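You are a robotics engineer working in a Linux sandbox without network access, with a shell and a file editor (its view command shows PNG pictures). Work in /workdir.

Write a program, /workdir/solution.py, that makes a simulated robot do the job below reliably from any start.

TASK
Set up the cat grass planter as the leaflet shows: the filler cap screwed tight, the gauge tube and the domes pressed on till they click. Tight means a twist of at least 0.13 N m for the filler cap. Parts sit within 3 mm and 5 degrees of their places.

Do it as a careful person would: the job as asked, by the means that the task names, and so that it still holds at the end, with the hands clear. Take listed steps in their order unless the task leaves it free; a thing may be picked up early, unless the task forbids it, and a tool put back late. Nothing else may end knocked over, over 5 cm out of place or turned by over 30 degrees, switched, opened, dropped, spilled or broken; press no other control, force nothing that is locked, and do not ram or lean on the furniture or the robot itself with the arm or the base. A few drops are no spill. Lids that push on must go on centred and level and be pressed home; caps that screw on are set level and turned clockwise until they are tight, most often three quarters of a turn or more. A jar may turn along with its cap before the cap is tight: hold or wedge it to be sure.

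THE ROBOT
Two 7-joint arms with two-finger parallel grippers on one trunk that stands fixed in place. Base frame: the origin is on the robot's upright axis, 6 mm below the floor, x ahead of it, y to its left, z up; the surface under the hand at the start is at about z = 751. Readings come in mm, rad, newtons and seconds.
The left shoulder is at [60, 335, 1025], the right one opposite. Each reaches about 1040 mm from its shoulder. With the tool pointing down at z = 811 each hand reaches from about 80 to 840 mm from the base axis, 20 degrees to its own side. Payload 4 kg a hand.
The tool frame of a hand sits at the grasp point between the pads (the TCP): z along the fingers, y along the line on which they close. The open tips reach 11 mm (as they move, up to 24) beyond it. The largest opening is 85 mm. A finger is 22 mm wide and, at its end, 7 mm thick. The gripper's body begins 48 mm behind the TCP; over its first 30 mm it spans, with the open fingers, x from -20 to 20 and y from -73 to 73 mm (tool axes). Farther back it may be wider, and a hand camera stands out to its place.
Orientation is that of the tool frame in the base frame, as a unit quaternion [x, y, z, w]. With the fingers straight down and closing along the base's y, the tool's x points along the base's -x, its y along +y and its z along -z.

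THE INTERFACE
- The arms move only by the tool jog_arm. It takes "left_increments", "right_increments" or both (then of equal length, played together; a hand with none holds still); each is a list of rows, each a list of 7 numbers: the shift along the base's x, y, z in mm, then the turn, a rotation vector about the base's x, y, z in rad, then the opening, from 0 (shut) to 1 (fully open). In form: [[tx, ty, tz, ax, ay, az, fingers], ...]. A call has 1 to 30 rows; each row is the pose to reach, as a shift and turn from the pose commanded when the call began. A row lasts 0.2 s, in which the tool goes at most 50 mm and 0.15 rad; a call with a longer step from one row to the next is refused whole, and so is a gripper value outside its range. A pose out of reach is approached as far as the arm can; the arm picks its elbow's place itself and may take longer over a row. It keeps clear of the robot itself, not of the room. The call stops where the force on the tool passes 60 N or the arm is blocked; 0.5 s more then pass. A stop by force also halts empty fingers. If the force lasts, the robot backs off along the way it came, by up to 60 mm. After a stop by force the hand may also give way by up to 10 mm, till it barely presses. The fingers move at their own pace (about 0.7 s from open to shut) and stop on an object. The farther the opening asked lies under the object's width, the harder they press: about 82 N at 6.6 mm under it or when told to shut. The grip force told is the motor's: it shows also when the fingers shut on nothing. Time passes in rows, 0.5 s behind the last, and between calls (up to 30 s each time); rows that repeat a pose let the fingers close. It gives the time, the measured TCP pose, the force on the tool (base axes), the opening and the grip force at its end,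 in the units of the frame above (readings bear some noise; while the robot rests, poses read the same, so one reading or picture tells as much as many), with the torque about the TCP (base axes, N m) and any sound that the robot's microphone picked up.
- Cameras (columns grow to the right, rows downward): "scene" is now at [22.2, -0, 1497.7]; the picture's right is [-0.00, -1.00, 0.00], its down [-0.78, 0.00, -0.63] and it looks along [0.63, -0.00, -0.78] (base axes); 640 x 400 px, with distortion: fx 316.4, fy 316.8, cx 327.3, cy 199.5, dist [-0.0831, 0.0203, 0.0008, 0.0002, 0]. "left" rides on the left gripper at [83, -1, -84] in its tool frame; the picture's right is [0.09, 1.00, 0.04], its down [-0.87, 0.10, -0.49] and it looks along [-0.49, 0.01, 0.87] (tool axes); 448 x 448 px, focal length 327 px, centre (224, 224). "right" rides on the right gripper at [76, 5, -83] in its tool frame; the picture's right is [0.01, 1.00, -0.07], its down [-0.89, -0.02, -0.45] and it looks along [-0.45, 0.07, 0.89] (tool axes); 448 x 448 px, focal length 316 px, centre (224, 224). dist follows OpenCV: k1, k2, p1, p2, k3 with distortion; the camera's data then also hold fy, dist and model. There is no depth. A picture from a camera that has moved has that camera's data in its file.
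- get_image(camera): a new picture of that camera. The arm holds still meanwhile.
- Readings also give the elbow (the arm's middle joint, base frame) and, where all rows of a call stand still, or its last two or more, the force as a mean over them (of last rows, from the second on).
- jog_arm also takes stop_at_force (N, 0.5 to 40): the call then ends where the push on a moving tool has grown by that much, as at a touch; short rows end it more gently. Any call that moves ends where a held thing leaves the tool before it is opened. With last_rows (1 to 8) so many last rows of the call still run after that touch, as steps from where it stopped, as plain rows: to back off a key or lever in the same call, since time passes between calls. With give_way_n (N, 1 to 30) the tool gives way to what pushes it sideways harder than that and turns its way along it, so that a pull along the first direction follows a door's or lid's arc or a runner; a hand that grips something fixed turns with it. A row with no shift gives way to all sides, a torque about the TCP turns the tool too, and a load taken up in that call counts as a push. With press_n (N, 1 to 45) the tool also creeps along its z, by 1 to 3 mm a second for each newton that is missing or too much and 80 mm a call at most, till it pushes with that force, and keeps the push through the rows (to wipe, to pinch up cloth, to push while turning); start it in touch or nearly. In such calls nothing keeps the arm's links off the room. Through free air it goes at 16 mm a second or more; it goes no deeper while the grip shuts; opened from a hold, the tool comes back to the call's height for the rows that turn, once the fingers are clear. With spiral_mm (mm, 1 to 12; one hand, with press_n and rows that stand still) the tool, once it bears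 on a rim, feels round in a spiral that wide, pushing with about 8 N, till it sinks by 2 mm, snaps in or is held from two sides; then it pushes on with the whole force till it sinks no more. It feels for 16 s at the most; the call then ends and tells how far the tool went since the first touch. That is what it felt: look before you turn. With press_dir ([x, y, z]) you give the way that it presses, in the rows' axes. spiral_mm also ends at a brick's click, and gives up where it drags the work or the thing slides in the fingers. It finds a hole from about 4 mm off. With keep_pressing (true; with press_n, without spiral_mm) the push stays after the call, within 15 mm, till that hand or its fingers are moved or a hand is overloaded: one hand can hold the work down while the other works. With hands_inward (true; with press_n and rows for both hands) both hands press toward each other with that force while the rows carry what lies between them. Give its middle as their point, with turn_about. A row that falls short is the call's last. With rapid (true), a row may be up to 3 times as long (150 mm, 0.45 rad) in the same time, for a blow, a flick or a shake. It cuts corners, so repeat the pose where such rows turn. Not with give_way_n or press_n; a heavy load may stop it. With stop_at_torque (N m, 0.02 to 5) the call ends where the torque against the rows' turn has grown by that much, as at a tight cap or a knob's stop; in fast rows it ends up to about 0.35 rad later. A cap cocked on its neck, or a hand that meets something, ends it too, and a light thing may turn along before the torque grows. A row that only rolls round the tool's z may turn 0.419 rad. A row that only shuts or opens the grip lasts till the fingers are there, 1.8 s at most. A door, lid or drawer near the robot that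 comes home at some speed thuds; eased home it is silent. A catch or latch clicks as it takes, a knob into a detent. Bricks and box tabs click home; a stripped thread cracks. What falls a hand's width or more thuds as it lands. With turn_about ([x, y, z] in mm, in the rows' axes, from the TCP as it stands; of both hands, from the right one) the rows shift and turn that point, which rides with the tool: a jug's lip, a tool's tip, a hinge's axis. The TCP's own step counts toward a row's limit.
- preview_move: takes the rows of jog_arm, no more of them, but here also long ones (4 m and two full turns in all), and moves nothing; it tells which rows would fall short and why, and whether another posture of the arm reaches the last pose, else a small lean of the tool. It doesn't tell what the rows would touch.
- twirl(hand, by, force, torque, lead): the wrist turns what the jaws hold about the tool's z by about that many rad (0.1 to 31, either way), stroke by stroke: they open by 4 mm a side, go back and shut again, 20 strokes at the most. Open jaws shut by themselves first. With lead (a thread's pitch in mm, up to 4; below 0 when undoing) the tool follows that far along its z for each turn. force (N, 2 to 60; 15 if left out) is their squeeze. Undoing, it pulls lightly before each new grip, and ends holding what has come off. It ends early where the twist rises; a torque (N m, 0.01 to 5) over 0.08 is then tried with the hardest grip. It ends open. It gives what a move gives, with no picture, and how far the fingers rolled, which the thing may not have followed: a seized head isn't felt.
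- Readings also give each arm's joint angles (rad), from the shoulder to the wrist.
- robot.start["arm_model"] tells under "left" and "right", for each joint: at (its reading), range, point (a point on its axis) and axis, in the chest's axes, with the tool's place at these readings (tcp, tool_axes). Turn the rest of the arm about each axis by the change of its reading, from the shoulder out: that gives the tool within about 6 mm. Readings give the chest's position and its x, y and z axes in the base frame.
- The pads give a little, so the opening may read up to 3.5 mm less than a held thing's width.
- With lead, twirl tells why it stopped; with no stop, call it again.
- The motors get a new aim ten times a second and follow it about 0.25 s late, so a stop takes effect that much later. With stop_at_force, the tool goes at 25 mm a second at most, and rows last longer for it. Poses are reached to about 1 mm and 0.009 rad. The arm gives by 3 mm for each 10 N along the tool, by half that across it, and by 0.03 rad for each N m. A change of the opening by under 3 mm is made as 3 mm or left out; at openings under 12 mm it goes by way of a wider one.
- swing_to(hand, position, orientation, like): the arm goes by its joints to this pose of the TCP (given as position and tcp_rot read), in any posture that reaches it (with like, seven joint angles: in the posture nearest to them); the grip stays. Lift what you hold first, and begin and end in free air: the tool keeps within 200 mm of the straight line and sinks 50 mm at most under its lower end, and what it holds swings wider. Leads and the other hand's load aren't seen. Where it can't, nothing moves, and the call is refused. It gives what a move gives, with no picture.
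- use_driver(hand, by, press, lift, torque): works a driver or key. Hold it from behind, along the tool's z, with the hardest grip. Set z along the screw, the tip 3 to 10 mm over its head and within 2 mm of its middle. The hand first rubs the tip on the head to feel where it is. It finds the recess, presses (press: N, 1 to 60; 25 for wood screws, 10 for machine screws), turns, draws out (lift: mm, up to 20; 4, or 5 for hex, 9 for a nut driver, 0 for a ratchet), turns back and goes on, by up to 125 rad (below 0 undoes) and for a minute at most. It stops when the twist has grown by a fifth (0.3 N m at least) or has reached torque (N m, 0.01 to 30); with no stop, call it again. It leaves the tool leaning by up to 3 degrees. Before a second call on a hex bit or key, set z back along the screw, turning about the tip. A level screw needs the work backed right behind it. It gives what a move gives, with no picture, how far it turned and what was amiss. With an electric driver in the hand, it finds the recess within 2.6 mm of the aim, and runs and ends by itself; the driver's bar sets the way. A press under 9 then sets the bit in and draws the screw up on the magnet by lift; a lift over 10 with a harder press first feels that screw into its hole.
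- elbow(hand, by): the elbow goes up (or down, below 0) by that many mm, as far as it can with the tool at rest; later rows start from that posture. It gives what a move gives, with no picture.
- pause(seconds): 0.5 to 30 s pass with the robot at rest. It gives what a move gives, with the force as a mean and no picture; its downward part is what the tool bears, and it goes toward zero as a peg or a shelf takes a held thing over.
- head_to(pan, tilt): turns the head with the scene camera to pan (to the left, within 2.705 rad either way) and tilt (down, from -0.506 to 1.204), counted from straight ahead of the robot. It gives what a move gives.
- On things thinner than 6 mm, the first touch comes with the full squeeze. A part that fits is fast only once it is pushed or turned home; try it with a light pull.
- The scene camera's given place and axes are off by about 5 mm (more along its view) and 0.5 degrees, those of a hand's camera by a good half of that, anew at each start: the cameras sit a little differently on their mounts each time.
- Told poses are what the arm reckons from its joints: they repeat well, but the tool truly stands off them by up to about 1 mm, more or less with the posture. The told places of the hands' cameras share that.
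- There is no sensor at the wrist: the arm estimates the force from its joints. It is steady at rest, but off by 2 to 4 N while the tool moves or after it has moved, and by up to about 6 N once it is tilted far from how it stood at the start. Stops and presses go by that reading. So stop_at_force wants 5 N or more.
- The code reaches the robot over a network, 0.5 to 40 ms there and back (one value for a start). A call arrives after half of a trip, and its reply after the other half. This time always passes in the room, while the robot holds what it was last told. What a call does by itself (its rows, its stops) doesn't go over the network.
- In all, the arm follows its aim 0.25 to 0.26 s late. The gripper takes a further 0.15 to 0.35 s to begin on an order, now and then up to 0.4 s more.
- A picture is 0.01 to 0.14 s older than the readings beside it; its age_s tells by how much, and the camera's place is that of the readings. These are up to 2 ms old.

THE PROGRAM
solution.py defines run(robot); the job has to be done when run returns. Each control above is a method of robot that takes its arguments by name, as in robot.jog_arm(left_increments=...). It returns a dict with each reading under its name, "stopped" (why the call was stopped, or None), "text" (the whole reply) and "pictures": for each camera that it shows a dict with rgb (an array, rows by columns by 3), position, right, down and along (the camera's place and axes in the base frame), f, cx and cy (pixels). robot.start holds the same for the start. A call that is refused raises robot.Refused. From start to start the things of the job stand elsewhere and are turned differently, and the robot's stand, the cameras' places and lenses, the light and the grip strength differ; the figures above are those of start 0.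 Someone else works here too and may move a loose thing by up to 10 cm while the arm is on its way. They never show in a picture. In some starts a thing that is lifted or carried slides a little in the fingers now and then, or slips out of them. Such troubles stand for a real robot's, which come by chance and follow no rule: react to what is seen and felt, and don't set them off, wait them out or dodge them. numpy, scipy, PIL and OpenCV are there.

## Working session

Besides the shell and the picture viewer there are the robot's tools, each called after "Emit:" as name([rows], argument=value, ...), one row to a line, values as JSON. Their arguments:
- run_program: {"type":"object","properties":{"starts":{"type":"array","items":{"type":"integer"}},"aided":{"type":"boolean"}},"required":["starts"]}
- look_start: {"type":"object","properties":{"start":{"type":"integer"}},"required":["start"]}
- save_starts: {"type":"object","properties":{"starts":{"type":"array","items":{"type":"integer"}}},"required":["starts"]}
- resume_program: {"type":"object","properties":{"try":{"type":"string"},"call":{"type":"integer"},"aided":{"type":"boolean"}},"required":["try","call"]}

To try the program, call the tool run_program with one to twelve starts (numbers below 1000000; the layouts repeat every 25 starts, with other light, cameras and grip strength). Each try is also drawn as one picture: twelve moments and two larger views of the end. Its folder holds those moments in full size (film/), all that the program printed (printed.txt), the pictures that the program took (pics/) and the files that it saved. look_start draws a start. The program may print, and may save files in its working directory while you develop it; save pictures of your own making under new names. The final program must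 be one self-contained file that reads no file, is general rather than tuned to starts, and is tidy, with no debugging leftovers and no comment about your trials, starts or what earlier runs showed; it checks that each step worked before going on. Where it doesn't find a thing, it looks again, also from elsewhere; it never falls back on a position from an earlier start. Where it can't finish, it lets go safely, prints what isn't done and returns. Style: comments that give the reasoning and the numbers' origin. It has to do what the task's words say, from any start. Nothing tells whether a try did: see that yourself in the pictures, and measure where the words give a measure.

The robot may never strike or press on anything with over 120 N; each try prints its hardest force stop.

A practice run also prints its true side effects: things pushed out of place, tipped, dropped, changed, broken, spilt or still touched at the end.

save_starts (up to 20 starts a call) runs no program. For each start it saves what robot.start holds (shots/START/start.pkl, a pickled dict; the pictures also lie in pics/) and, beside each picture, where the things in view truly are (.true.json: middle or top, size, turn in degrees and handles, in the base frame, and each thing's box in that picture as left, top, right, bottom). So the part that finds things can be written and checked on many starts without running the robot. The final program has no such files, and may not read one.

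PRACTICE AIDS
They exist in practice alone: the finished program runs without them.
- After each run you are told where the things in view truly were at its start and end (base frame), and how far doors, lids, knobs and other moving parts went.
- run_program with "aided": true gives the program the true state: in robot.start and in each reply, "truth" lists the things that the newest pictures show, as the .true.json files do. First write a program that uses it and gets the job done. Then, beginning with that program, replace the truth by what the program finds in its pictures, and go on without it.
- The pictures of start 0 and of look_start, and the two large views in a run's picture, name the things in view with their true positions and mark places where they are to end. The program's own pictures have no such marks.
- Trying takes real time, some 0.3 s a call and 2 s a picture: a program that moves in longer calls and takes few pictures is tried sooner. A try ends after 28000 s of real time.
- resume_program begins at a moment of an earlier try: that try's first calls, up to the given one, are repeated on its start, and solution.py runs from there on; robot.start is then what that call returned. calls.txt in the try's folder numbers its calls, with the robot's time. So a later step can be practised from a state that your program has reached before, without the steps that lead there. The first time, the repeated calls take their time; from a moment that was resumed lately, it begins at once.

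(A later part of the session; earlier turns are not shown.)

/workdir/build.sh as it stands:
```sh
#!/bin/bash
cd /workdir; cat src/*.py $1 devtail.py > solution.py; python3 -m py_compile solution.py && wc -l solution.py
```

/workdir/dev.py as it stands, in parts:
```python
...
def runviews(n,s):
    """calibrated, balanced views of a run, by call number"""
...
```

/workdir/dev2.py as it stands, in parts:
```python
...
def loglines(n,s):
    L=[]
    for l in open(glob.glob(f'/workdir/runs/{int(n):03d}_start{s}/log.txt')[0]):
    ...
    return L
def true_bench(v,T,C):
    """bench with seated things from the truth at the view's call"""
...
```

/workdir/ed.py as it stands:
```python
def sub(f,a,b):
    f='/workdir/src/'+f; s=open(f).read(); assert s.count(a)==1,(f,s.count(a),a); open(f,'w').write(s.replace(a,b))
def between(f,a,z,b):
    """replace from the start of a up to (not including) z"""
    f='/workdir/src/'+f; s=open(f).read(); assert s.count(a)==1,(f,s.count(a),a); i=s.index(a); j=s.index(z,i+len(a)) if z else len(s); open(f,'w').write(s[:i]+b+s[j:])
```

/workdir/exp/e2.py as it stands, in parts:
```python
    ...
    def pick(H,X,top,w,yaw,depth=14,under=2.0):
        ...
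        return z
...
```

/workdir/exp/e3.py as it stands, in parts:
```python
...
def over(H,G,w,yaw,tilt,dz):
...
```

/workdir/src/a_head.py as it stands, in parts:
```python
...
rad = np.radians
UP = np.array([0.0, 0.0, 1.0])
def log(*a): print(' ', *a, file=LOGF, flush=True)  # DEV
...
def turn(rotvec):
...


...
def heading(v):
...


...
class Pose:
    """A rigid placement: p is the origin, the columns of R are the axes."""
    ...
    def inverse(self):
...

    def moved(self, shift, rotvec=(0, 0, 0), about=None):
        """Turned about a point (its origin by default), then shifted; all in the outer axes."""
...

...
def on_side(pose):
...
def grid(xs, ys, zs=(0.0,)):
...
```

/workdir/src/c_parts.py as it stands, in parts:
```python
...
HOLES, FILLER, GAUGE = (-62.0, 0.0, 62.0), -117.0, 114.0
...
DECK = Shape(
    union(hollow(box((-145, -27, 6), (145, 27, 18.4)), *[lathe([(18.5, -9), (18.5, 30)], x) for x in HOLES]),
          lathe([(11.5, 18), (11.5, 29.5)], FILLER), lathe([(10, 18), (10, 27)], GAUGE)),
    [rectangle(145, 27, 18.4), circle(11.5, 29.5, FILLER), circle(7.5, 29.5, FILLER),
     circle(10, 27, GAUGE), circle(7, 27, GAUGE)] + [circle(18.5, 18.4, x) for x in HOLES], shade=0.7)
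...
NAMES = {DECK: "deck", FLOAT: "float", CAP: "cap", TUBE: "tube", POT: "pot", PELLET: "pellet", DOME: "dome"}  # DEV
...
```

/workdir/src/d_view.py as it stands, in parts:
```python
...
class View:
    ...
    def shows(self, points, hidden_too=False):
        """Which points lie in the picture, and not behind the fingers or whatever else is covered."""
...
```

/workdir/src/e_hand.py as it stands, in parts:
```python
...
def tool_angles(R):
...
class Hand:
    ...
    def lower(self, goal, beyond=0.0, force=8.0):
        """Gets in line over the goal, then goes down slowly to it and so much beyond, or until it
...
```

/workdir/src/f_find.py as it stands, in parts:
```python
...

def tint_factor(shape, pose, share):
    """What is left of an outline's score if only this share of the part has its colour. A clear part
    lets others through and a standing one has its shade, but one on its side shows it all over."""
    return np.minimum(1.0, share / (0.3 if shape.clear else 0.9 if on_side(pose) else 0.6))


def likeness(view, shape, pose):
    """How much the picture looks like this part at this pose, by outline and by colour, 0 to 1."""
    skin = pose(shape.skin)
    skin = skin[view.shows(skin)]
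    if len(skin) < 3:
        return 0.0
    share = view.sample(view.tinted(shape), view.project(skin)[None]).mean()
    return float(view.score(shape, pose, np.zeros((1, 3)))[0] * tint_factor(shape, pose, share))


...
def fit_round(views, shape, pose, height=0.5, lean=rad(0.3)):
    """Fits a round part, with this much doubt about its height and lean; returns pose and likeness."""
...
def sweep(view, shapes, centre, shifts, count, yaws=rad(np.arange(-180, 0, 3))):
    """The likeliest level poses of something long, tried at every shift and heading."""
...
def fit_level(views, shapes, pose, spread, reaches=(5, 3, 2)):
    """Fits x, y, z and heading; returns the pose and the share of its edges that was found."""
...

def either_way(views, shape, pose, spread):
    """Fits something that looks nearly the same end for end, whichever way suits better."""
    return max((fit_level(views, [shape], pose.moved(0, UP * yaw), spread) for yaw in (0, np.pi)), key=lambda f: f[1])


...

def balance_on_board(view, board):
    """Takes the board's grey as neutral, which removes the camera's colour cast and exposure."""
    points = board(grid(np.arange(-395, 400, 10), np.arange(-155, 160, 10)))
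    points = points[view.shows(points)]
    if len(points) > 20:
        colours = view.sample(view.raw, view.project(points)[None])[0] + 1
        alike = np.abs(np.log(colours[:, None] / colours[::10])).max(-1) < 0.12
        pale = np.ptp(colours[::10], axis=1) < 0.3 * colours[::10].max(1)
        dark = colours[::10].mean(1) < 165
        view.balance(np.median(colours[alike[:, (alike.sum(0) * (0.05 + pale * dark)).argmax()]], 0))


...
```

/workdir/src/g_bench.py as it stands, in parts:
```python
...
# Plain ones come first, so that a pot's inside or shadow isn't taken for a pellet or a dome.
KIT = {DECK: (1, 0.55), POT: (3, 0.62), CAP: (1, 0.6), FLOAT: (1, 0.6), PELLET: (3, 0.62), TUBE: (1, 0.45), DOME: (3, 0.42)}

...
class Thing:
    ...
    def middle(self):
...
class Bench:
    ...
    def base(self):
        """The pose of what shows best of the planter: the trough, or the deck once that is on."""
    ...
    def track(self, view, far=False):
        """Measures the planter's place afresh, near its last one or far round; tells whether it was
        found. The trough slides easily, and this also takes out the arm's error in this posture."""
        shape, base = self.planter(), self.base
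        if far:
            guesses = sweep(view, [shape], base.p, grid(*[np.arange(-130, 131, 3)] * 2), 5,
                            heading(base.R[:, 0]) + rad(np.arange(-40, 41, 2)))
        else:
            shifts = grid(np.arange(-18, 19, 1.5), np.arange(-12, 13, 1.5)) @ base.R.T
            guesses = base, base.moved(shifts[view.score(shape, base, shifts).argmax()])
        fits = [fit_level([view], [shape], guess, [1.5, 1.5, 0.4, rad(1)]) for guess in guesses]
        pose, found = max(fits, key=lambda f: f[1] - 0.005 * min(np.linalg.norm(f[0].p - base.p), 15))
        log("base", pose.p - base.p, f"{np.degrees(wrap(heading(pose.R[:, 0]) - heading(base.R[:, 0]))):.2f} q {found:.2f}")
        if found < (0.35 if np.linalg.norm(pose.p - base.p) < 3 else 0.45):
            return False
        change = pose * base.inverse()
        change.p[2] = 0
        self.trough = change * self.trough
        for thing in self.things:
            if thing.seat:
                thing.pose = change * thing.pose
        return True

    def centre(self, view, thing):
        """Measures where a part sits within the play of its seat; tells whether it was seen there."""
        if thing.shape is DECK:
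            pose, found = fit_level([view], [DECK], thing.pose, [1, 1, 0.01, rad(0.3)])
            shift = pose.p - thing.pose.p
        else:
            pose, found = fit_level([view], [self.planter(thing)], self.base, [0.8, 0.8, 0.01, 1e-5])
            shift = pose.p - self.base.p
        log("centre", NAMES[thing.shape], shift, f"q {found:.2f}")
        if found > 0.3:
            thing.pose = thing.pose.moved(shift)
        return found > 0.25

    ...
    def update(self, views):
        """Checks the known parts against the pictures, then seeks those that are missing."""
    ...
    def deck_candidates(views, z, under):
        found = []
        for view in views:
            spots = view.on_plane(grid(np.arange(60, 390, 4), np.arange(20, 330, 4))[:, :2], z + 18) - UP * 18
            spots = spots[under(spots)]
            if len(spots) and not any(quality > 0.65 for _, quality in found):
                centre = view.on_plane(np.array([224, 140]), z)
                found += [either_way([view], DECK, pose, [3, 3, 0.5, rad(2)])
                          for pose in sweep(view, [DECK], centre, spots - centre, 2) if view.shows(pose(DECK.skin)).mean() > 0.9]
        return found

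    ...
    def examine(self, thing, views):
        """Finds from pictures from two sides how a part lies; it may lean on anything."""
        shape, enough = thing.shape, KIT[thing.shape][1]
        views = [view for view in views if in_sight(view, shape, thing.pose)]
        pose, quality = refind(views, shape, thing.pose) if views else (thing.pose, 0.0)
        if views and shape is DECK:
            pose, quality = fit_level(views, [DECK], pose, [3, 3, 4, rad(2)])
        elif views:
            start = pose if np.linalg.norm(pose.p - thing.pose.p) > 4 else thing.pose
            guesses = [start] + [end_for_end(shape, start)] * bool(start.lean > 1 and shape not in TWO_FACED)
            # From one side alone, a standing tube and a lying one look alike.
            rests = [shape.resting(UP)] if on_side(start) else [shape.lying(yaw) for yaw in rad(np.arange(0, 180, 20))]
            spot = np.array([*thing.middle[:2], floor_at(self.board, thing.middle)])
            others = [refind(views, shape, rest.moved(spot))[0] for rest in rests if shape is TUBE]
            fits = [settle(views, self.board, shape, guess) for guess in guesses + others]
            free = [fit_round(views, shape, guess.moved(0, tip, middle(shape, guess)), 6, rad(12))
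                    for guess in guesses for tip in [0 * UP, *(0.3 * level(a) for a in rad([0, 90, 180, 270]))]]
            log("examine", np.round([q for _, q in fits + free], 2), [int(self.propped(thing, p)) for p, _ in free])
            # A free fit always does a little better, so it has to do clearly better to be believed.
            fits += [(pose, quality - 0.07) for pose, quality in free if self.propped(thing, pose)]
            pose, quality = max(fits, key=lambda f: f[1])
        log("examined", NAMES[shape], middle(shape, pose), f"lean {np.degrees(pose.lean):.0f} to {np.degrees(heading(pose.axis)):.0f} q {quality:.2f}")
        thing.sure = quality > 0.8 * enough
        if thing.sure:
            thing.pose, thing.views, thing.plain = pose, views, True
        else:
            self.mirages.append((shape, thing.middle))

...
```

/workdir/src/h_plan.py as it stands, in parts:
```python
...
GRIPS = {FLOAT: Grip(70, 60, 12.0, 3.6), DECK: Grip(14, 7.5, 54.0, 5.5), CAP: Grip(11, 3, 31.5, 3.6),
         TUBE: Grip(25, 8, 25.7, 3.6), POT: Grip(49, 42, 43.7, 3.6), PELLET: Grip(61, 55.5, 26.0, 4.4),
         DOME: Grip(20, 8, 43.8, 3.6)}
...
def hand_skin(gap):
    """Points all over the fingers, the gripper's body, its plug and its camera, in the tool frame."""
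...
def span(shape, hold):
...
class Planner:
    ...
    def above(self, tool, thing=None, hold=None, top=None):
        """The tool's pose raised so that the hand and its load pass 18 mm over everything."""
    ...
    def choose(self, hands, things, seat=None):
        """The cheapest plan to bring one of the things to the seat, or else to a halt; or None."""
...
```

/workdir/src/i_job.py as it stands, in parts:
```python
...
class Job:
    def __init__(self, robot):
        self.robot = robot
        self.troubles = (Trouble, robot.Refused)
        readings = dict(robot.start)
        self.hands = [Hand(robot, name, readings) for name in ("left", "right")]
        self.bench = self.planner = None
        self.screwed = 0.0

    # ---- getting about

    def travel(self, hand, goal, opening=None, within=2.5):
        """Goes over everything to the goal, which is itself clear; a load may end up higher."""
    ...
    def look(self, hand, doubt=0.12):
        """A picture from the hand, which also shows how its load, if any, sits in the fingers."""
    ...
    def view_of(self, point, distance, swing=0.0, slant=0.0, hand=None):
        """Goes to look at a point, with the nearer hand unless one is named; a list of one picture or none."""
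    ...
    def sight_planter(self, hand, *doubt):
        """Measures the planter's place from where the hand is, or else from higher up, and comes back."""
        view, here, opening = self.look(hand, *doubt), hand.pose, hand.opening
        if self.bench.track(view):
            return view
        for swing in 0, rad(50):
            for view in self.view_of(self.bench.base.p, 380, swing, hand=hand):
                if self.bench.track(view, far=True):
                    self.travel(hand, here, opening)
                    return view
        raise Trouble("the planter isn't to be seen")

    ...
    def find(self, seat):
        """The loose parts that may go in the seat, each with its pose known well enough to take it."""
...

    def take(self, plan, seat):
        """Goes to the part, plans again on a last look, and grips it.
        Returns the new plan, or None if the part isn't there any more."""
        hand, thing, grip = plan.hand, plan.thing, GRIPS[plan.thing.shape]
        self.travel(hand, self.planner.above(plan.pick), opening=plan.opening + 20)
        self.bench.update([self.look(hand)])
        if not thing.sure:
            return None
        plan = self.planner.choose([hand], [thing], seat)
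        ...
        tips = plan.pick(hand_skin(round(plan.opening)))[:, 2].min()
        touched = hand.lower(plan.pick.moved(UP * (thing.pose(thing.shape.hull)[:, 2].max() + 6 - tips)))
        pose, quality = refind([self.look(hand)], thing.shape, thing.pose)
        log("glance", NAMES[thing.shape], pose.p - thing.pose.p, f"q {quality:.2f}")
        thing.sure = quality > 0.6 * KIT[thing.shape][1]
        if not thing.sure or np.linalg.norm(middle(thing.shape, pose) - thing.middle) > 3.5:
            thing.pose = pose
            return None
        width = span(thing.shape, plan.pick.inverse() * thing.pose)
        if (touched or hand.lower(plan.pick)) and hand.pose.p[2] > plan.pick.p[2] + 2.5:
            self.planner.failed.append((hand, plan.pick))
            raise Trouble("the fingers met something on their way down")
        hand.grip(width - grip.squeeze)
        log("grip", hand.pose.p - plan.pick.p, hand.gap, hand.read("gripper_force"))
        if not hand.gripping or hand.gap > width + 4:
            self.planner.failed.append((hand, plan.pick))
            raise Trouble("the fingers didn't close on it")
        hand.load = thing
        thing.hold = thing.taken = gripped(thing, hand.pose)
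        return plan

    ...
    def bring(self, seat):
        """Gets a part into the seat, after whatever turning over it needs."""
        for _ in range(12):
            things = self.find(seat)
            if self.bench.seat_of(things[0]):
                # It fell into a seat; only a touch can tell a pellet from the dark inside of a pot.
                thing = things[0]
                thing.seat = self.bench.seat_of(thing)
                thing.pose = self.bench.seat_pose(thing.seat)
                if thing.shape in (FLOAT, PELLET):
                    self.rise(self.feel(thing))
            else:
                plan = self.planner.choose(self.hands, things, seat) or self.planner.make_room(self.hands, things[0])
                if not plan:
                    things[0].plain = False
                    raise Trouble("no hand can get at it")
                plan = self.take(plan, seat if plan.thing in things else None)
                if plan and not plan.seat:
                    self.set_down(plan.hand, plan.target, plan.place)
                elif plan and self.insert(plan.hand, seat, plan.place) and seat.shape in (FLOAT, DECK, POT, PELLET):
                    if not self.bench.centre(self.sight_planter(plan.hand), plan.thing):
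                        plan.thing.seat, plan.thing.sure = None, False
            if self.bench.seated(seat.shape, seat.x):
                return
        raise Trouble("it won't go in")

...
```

View /workdir/pics/a.png

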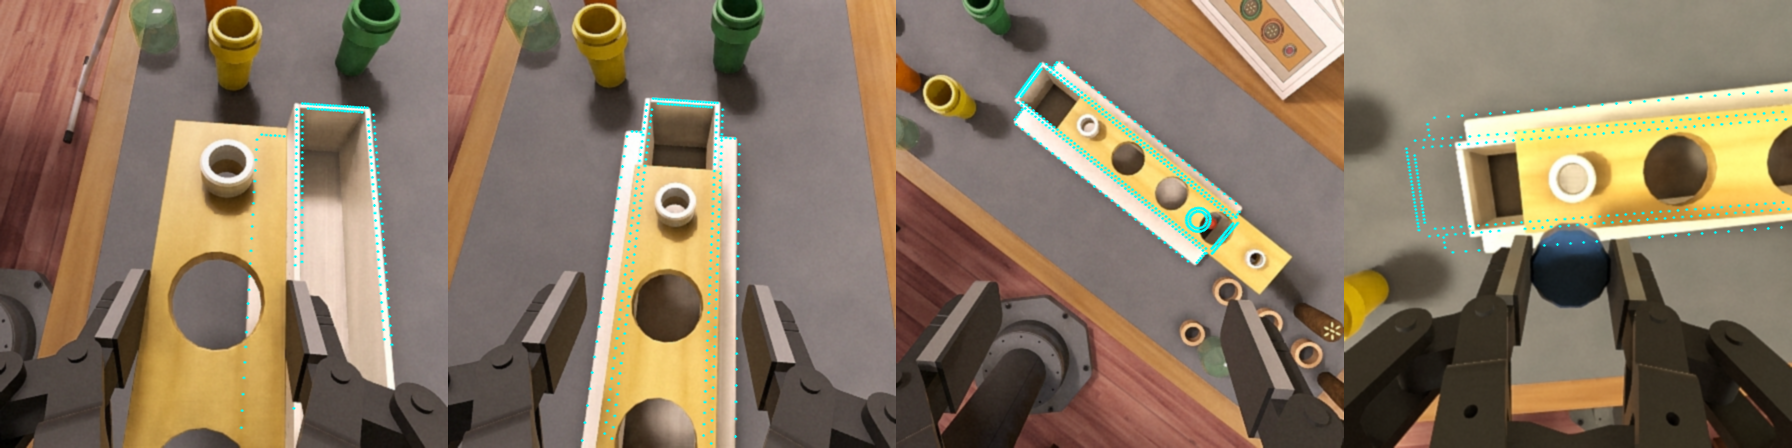

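```bash
cd /workdir && cat > /tmp/e4.py <<'EOF'
from ed import *
between('f_find.py', 'def either_way(', 'def balance_on_board(', '''def fit_deck(views, pose, height=0.5):
    """Fits the deck. It looks much the same a hole or two along, or end for end, so those are tried too."""
    spread = [3, 3, height, rad(2)]
    first = fit_level(views, [DECK], pose, spread)
    likes = [first[0] * Pose([holes * HOLES[2], 0, 0], turn(UP * yaw)) for holes in range(-2, 3) for yaw in (0, np.pi)]
    other = max((fit_level(views, [DECK], like, spread) for like in likes), key=lambda f: f[1])
    return other if other[1] > first[1] + 0.05 else first


def refine(views, shape, pose):
    return fit_deck(views, pose) if shape is DECK else fit_round(views, shape, pose)


def refind(views, shape, pose):
    """Fits a part where it was, unless it has clearly rolled or been nudged a little way from there.
    The deck is sought far along its length, as its long edges fit wherever it has slid to that way."""
    near = np.arange(-15, 16, 1.5)
    shifts = grid(np.arange(-120, 121, 1.5), near) @ pose.R.T if shape is DECK else grid(near, near)
    shift = shifts[sum(view.score(shape, pose, shifts) for view in views).argmax()]
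    stayed = refine(views, shape, pose)
    rolled = refine(views, shape, pose.moved(shift)) if np.linalg.norm(shift) > 2.5 else stayed
    return rolled if rolled[1] > max(stayed[1] + 0.15, 0.45) else stayed


''')
between('f_find.py', 'def tint_factor(', 'def likeness(', '''def tint_factor(shape, pose, share):
    """What is left of an outline's score if only this share of the part has its colour. A clear part
    takes on other colours and a standing one has its shade, but one on its side shows it all over."""
    if shape.clear:
        return np.clip(share / 0.3, 0.5, 1.0)
    return np.minimum(share / (0.9 if on_side(pose) else 0.6), 1.0)


''')
sub('g_bench.py', 'DECK: (1, 0.55)', 'DECK: (1, 0.62)')
sub('g_bench.py', 'not any(quality > 0.65 for _, quality in found)', 'not any(quality > 0.75 for _, quality in found)')
sub('g_bench.py', '''                found += [either_way([view], DECK, pose, [3, 3, 0.5, rad(2)])
                          for pose in sweep(view, [DECK], centre, spots - centre, 2) if view.shows(pose(DECK.skin)).mean() > 0.9]
''', '''                found += [fit_deck([view], pose) for pose in sweep(view, [DECK], centre, spots - centre, 2)
                          if view.shows(pose(DECK.skin)).mean() > 0.9]
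''')
sub('g_bench.py', 'fit_level(views, [DECK], pose, [3, 3, 4, rad(2)])', 'fit_deck(views, pose, 4)')
sub('g_bench.py', '''            shifts = grid(np.arange(-18, 19, 1.5), np.arange(-12, 13, 1.5)) @ base.R.T
            guesses = base, base.moved(shifts[view.score(shape, base, shifts).argmax()])
''', '''            shifts = grid(np.arange(-120, 121, 1.5), np.arange(-12, 13, 1.5))
            score = view.score(shape, base, shifts @ base.R.T)
            guesses = [base] + [base * Pose(shifts[(score - (np.abs(shifts[:, 0]) > d)).argmax()]) for d in (18, 120)]
''')
sub('g_bench.py', '''        if found < (0.35 if np.linalg.norm(pose.p - base.p) < 3 else 0.45):
            return False
''', '''        moved = np.linalg.norm(pose.p - base.p)
        if found < (0.35 if moved < 3 else 0.45) or moved > 20 and not far:
            return False
''')
sub('g_bench.py', '''            pose, found = fit_level([view], [DECK], thing.pose, [1, 1, 0.01, rad(0.3)])
            shift = pose.p - thing.pose.p
''', '''            pose, found = refind([view], DECK, thing.pose)
            shift = (pose.p - thing.pose.p) * (1, 1, 0)
            found *= np.linalg.norm(pose(DECK.skin) - thing.pose(DECK.skin), axis=1).max() < 4
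''')
between('i_job.py', '    def take(self, plan, seat):', '        width = span(thing.shape, plan.pick.inverse()', '''    def unmoved(self, hand, thing):
        """Whether a glance shows the part just where it was."""
        pose, quality = refind([self.look(hand)], thing.shape, thing.pose)
        log("glance", NAMES[thing.shape], pose.p - thing.pose.p, f"q {quality:.2f}")
        thing.sure = quality > 0.6 * KIT[thing.shape][1]
        if thing.sure and np.linalg.norm(middle(thing.shape, pose) - thing.middle) < 3.5:
            return True
        thing.pose = pose
        return False

    def take(self, plan, seat):
        """Goes to the part, plans again on a last look, and grips it.
        Returns the new plan, or None if the part isn't there any more."""
        hand, thing, grip = plan.hand, plan.thing, GRIPS[plan.thing.shape]
        # What twice didn't show from close up, yet did from farther off, is left for the fingers to find.
        trusted = sum(np.linalg.norm(thing.middle - point) < 5 for point in self.approached) > 1
        self.approached.append(thing.middle)
        self.travel(hand, self.planner.above(plan.pick), opening=plan.opening + 20)
        if not trusted:
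            self.bench.update([self.look(hand)])
        plan = thing.sure and self.planner.choose([hand], [thing], seat)
        if not plan:
            return None
        log("plan", hand.name, NAMES[thing.shape], f"{plan.cost:.1f}", bool(plan.seat), np.degrees(tool_angles(plan.pick.R)).round(), plan.opening, np.degrees(tool_angles(plan.place.R)).round(), "at", thing.middle, f"lean {np.degrees(thing.pose.lean):.0f} to {np.degrees(heading(thing.pose.axis)):.0f}")
        self.travel(hand, self.planner.above(plan.pick), opening=plan.opening)
        if abs(hand.gap - plan.opening) > 2:
            hand.grip(plan.opening)
        thing.plain, thing.views = False, []
        # With the finger tips just over the part, it makes sure that they won't land on it.
        tips = plan.pick(hand_skin(round(plan.opening)))[:, 2].min()
        touched = hand.lower(plan.pick.moved(UP * (thing.pose(thing.shape.hull)[:, 2].max() + 6 - tips)))
        if not (trusted or self.unmoved(hand, thing)):
            return None
''')
sub('i_job.py', '''        hand.load = thing
        thing.hold =''', '''        hand.load, self.approached = thing, []
        thing.hold =''')
sub('i_job.py', '''        self.screwed = 0.0

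    # ---- getting about''', '''        self.approached = []        # where a hand went for a part since one last got hold of any
        self.screwed = 0.0

    # ---- getting about''')
sub('i_job.py', '''                    if not self.bench.centre(self.sight_planter(plan.hand), plan.thing):
''', '''                    # The deck is judged against where the trough was, as it now hides the trough.
                    view = self.look(plan.hand) if seat.shape is DECK else self.sight_planter(plan.hand)
                    if not self.bench.centre(view, plan.thing):
''')
EOF
PYTHONPATH=/workdir python3 /tmp/e4.py; ./build.sh; cat > t37.py <<'EOF'
from dev2 import *
import dev,io
dev.LOGF=io.StringIO(); rng=np.random.default_rng(0)
for n,s in [(32,302),(32,303),(32,307),(32,312),(31,299),(31,301)]:
    V,T,C=runviews(n,s); L=loglines(n,s); R={}
    for c,l in L:
        k=l.split()[0]; v=V.get(c)
        if k=='base' and v:
            for mode in 'same','moved':
                B=true_bench(v,T,C); true=B.base
                if mode=='moved':
                    d=true.R@[rng.choice([-1,1])*rng.uniform(20,100),rng.uniform(-10,10),0]; B.trough=B.trough.moved(d)
                    for t in B.things: t.pose=t.pose.moved(d)
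                ok=B.track(v); e=np.linalg.norm((B.base.p-true.p)[:2])
                key=(mode,'refused' if not ok else 'right' if e<3 else 'WRONG'); R[key]=R.get(key,0)+1
                if key[1]=='WRONG' or key==('same','refused'): print('  ',c,mode,round(e),dev.LOGF.getvalue().splitlines()[-1])
        if k in('glance','plan','centre') and 'deck' in l and v:
            t=[t for t in v.truth if t['name']=='bamboo deck'][0]; p=Pose(np.array(t['centre'])-UP*15.3,turn(UP*rad(t['yaw'])))
            for _ in range(6):
                q,f=refind([v],DECK,p*Pose([rng.uniform(-100,100),rng.uniform(-14,14),0]))
                key=('deck',bool(np.linalg.norm((q.p-p.p)[:2])<3)); R[key]=R.get(key,0)+1
    print(s,R); del V,C
EOF
python3 t37.py
```

```text
1880 solution.py
   52 moved 57   base [ 2.06 18.28 -0.04] 0.38 q 0.62
   249 moved 62   base [ 1.31 -1.79 -0.09] -0.18 q 0.55
   281 moved 63   base [-5.33  9.57  0.12] 0.56 q 0.48
302 {('same', 'right'): 25, ('moved', 'refused'): 22, ('deck', True): 18, ('moved', 'WRONG'): 3}
   187 moved 61   base [ -8.75 -15.04  -0.12] 0.08 q 0.84
   290 moved 62   base [-4.57 11.97 -0.08] 0.19 q 0.58
303 {('same', 'right'): 26, ('moved', 'refused'): 24, ('deck', True): 18, ('moved', 'WRONG'): 2}
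307 {('same', 'right'): 24, ('moved', 'refused'): 24, ('deck', True): 18}
   55 moved 31   base [ 3.95 16.36 -0.03] 0.09 q 0.59
312 {('same', 'right'): 26, ('moved', 'refused'): 25, ('deck', True): 18, ('moved', 'WRONG'): 1}
   55 moved 65   base [-3.58 -9.66 -0.  ] 0.17 q 0.62
   313 moved 62   base [-4.65 -2.58 -0.07] -0.08 q 0.47
   367 moved 62   base [2.59 3.47 0.03] 0.17 q 0.58
   418 moved 61   base [-7.11  5.98 -0.04] -0.47 q 0.73
299 {('same', 'right'): 27, ('moved', 'refused'): 23, ('deck', True): 18, ('moved', 'WRONG'): 4}
   278 moved 60   base [-2.75  9.48 -0.19] -0.08 q 0.48
   344 moved 63   base [ -3.72 -16.67   0.05] -0.17 q 0.46
301 {('same', 'right'): 26, ('moved', 'refused'): 24, ('deck', True): 18, ('moved', 'WRONG'): 2}
```

```bash
cd /workdir && cat > /tmp/e5.py <<'EOF'
from ed import *
between('g_bench.py', '            shifts = grid(np.arange(-120, 121, 1.5), np.arange(-12, 13, 1.5))\n', '        fits = [fit_level([view], [shape], guess, [1.5', '''            shifts = grid(np.arange(-120, 121, 1.5), np.arange(-12, 13, 1.5)) @ base.R.T
            guesses = base, base.moved(shifts[view.score(shape, base, shifts).argmax()])
''')
sub('g_bench.py', 'or moved > 20 and not far', 'or moved > 5 and not far')
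sub('g_bench.py', '''        """Measures the planter's place afresh, near its last one or far round; tells whether it was
        found. The trough slides easily, and this also takes out the arm's error in this posture."""''', '''        """Measures the planter's place afresh; tells whether it was found. The trough slides easily,
        and this also takes out the arm's error in this posture. From close up one hole looks like
        the next, so a shift of more than a few mm is believed only from far off."""''')
EOF
PYTHONPATH=/workdir python3 /tmp/e5.py; ./build.sh; python3 t37.py; python3 an.py 32 302 303 304 305 306 307 308 309 310 312 | cut -c1-150
```

```text
1880 solution.py
   249 moved 62   base [ 1.31 -1.79 -0.09] -0.18 q 0.55
302 {('same', 'right'): 25, ('moved', 'refused'): 24, ('deck', True): 18, ('moved', 'WRONG'): 1}
303 {('same', 'right'): 26, ('moved', 'refused'): 26, ('deck', True): 18}
307 {('same', 'right'): 24, ('moved', 'refused'): 24, ('deck', True): 18}
312 {('same', 'right'): 26, ('moved', 'refused'): 26, ('deck', True): 18}
299 {('same', 'right'): 27, ('moved', 'refused'): 27, ('deck', True): 18}
301 {('same', 'right'): 26, ('moved', 'refused'): 26, ('deck', True): 18}
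runs/032_start302 {'gauge tube': 3}
  gauge tube: [130] reply: stopped in row 5 (right hand): the held thing left the tool; the commanded pose is now the measured one None
  gauge tube: [130] TROUBLE gauge tube it slipped out of the fingers
  orange pot: [220] hold [-2.7 0.13 6.23] -5.6 0.38 q 0.68
runs/032_start303 {'gauge tube': 3}
  gauge tube: [159] base [-4.79 -0.6 -0.17] -2.40 q 0.93
  gauge tube: [162] inserted [ 0.99 -0.2 13.96] [-1. 2. 1.7]
runs/032_start304 {'gauge tube': 3}
  gauge tube: [151] inserted [ 0.62 1.5 15.24] [3.9 0.6 1.5]
  pellet in the yellow pot: [246] hold [-1.18 0.01 1.98] 0.6 0.49 q 0.66
runs/032_start305 {'survey': 1, 'gauge tube': 3, 'pellet in the orange pot': 2, 'dome on the green pot': 2}
  gauge tube: [143] hold [-1.45 0.04 1.59] -5.9 0.35 q 0.59
  gauge tube: [153] examined tube [597.77 161.3 769.12] lean 90 to -180 q 0.45
  gauge tube: [165] inserted [ 0.11 -0.82 14.93] [1. 0.7 3.3]
  pellet in the orange pot: [274] reply: stopped in row 18 (right hand): the held thing left the tool; the commanded pose is now the measured one None
  pellet in the orange pot: [274] TROUBLE pellet in the orange pot it slipped out of the fingers
  pellet in the orange pot: [294] inserted [0.43 0.49 3.01] [ 0. -1.4 1. ]
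  dome on the green pot: [325] reply: stopped in row 11 (left hand): the held thing left the tool; the commanded pose is now the measured one None
  dome on the green pot: [325] TROUBLE dome on the green pot it slipped out of the fingers
runs/032_start306 {'gauge tube': 3}
  gauge tube: [157] examined tube [ 592.69 -119.12 773.22] lean 90 to -179 q 0.49
  gauge tube: [170] hold [ 1.55 -0.14 -2.51] 0.5 0.71 q 0.88
  gauge tube: [173] inserted [ 0.49 0.44 15.35] [0.9 2. 2.2]
  gauge tube: [183] examined tube [ 593.72 -116.63 773.27] lean 90 to 89 q 0.49
runs/032_start307 {'gauge tube': 2}
  green pot: [167] gone pot [565.45 526.08 774.63] [-0.4 0.19 0. ] q 0.17
runs/032_start308 {'deck': 2, 'gauge tube': 2}
  deck: [47] glance deck [-0.09 0.05 -0.03] q 0.06
runs/032_start309 {'gauge tube': 2}
  gauge tube: [137] examined tube [577.16 115.35 764.58] lean 90 to 180 q 0.48
  gauge tube: [144] glance tube [ 2.64 1.28 -0.15] q 0.63
runs/032_start310 {}

runs/032_start312 {'dome on the yellow pot': 2}
  gauge tube: [135] inserted [ 0.78 -0.56 4.62] [ 0.4 0. -0.3]
  dome on the yellow pot: [242] glance dome [-0. 0.02 -0. ] q 0.00
```

```bash
cd /workdir && cat > /tmp/e6.py <<'EOF'
from ed import *
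sub('i_job.py', '''            for view in self.view_of(self.bench.base.p, 380, swing, hand=hand):
                if self.bench.track(view, far=True):
                    self.travel(hand, here, opening)
                    return view
''', '''            if any(self.bench.track(wide, far=True) for wide in self.view_of(self.bench.base.p, 380, swing, hand=hand)):
                self.travel(hand, here, opening)
                view = self.look(hand, *doubt)
                self.bench.track(view)
                return view
''')
EOF
PYTHONPATH=/workdir python3 /tmp/e6.py; ./build.sh; rm -f runs/02[0-6]_*/rec.pkl; df -h /workdir | tail -1
```

```text
1881 solution.py
/dev/vda        252G  7.8G   74G  10% /
```

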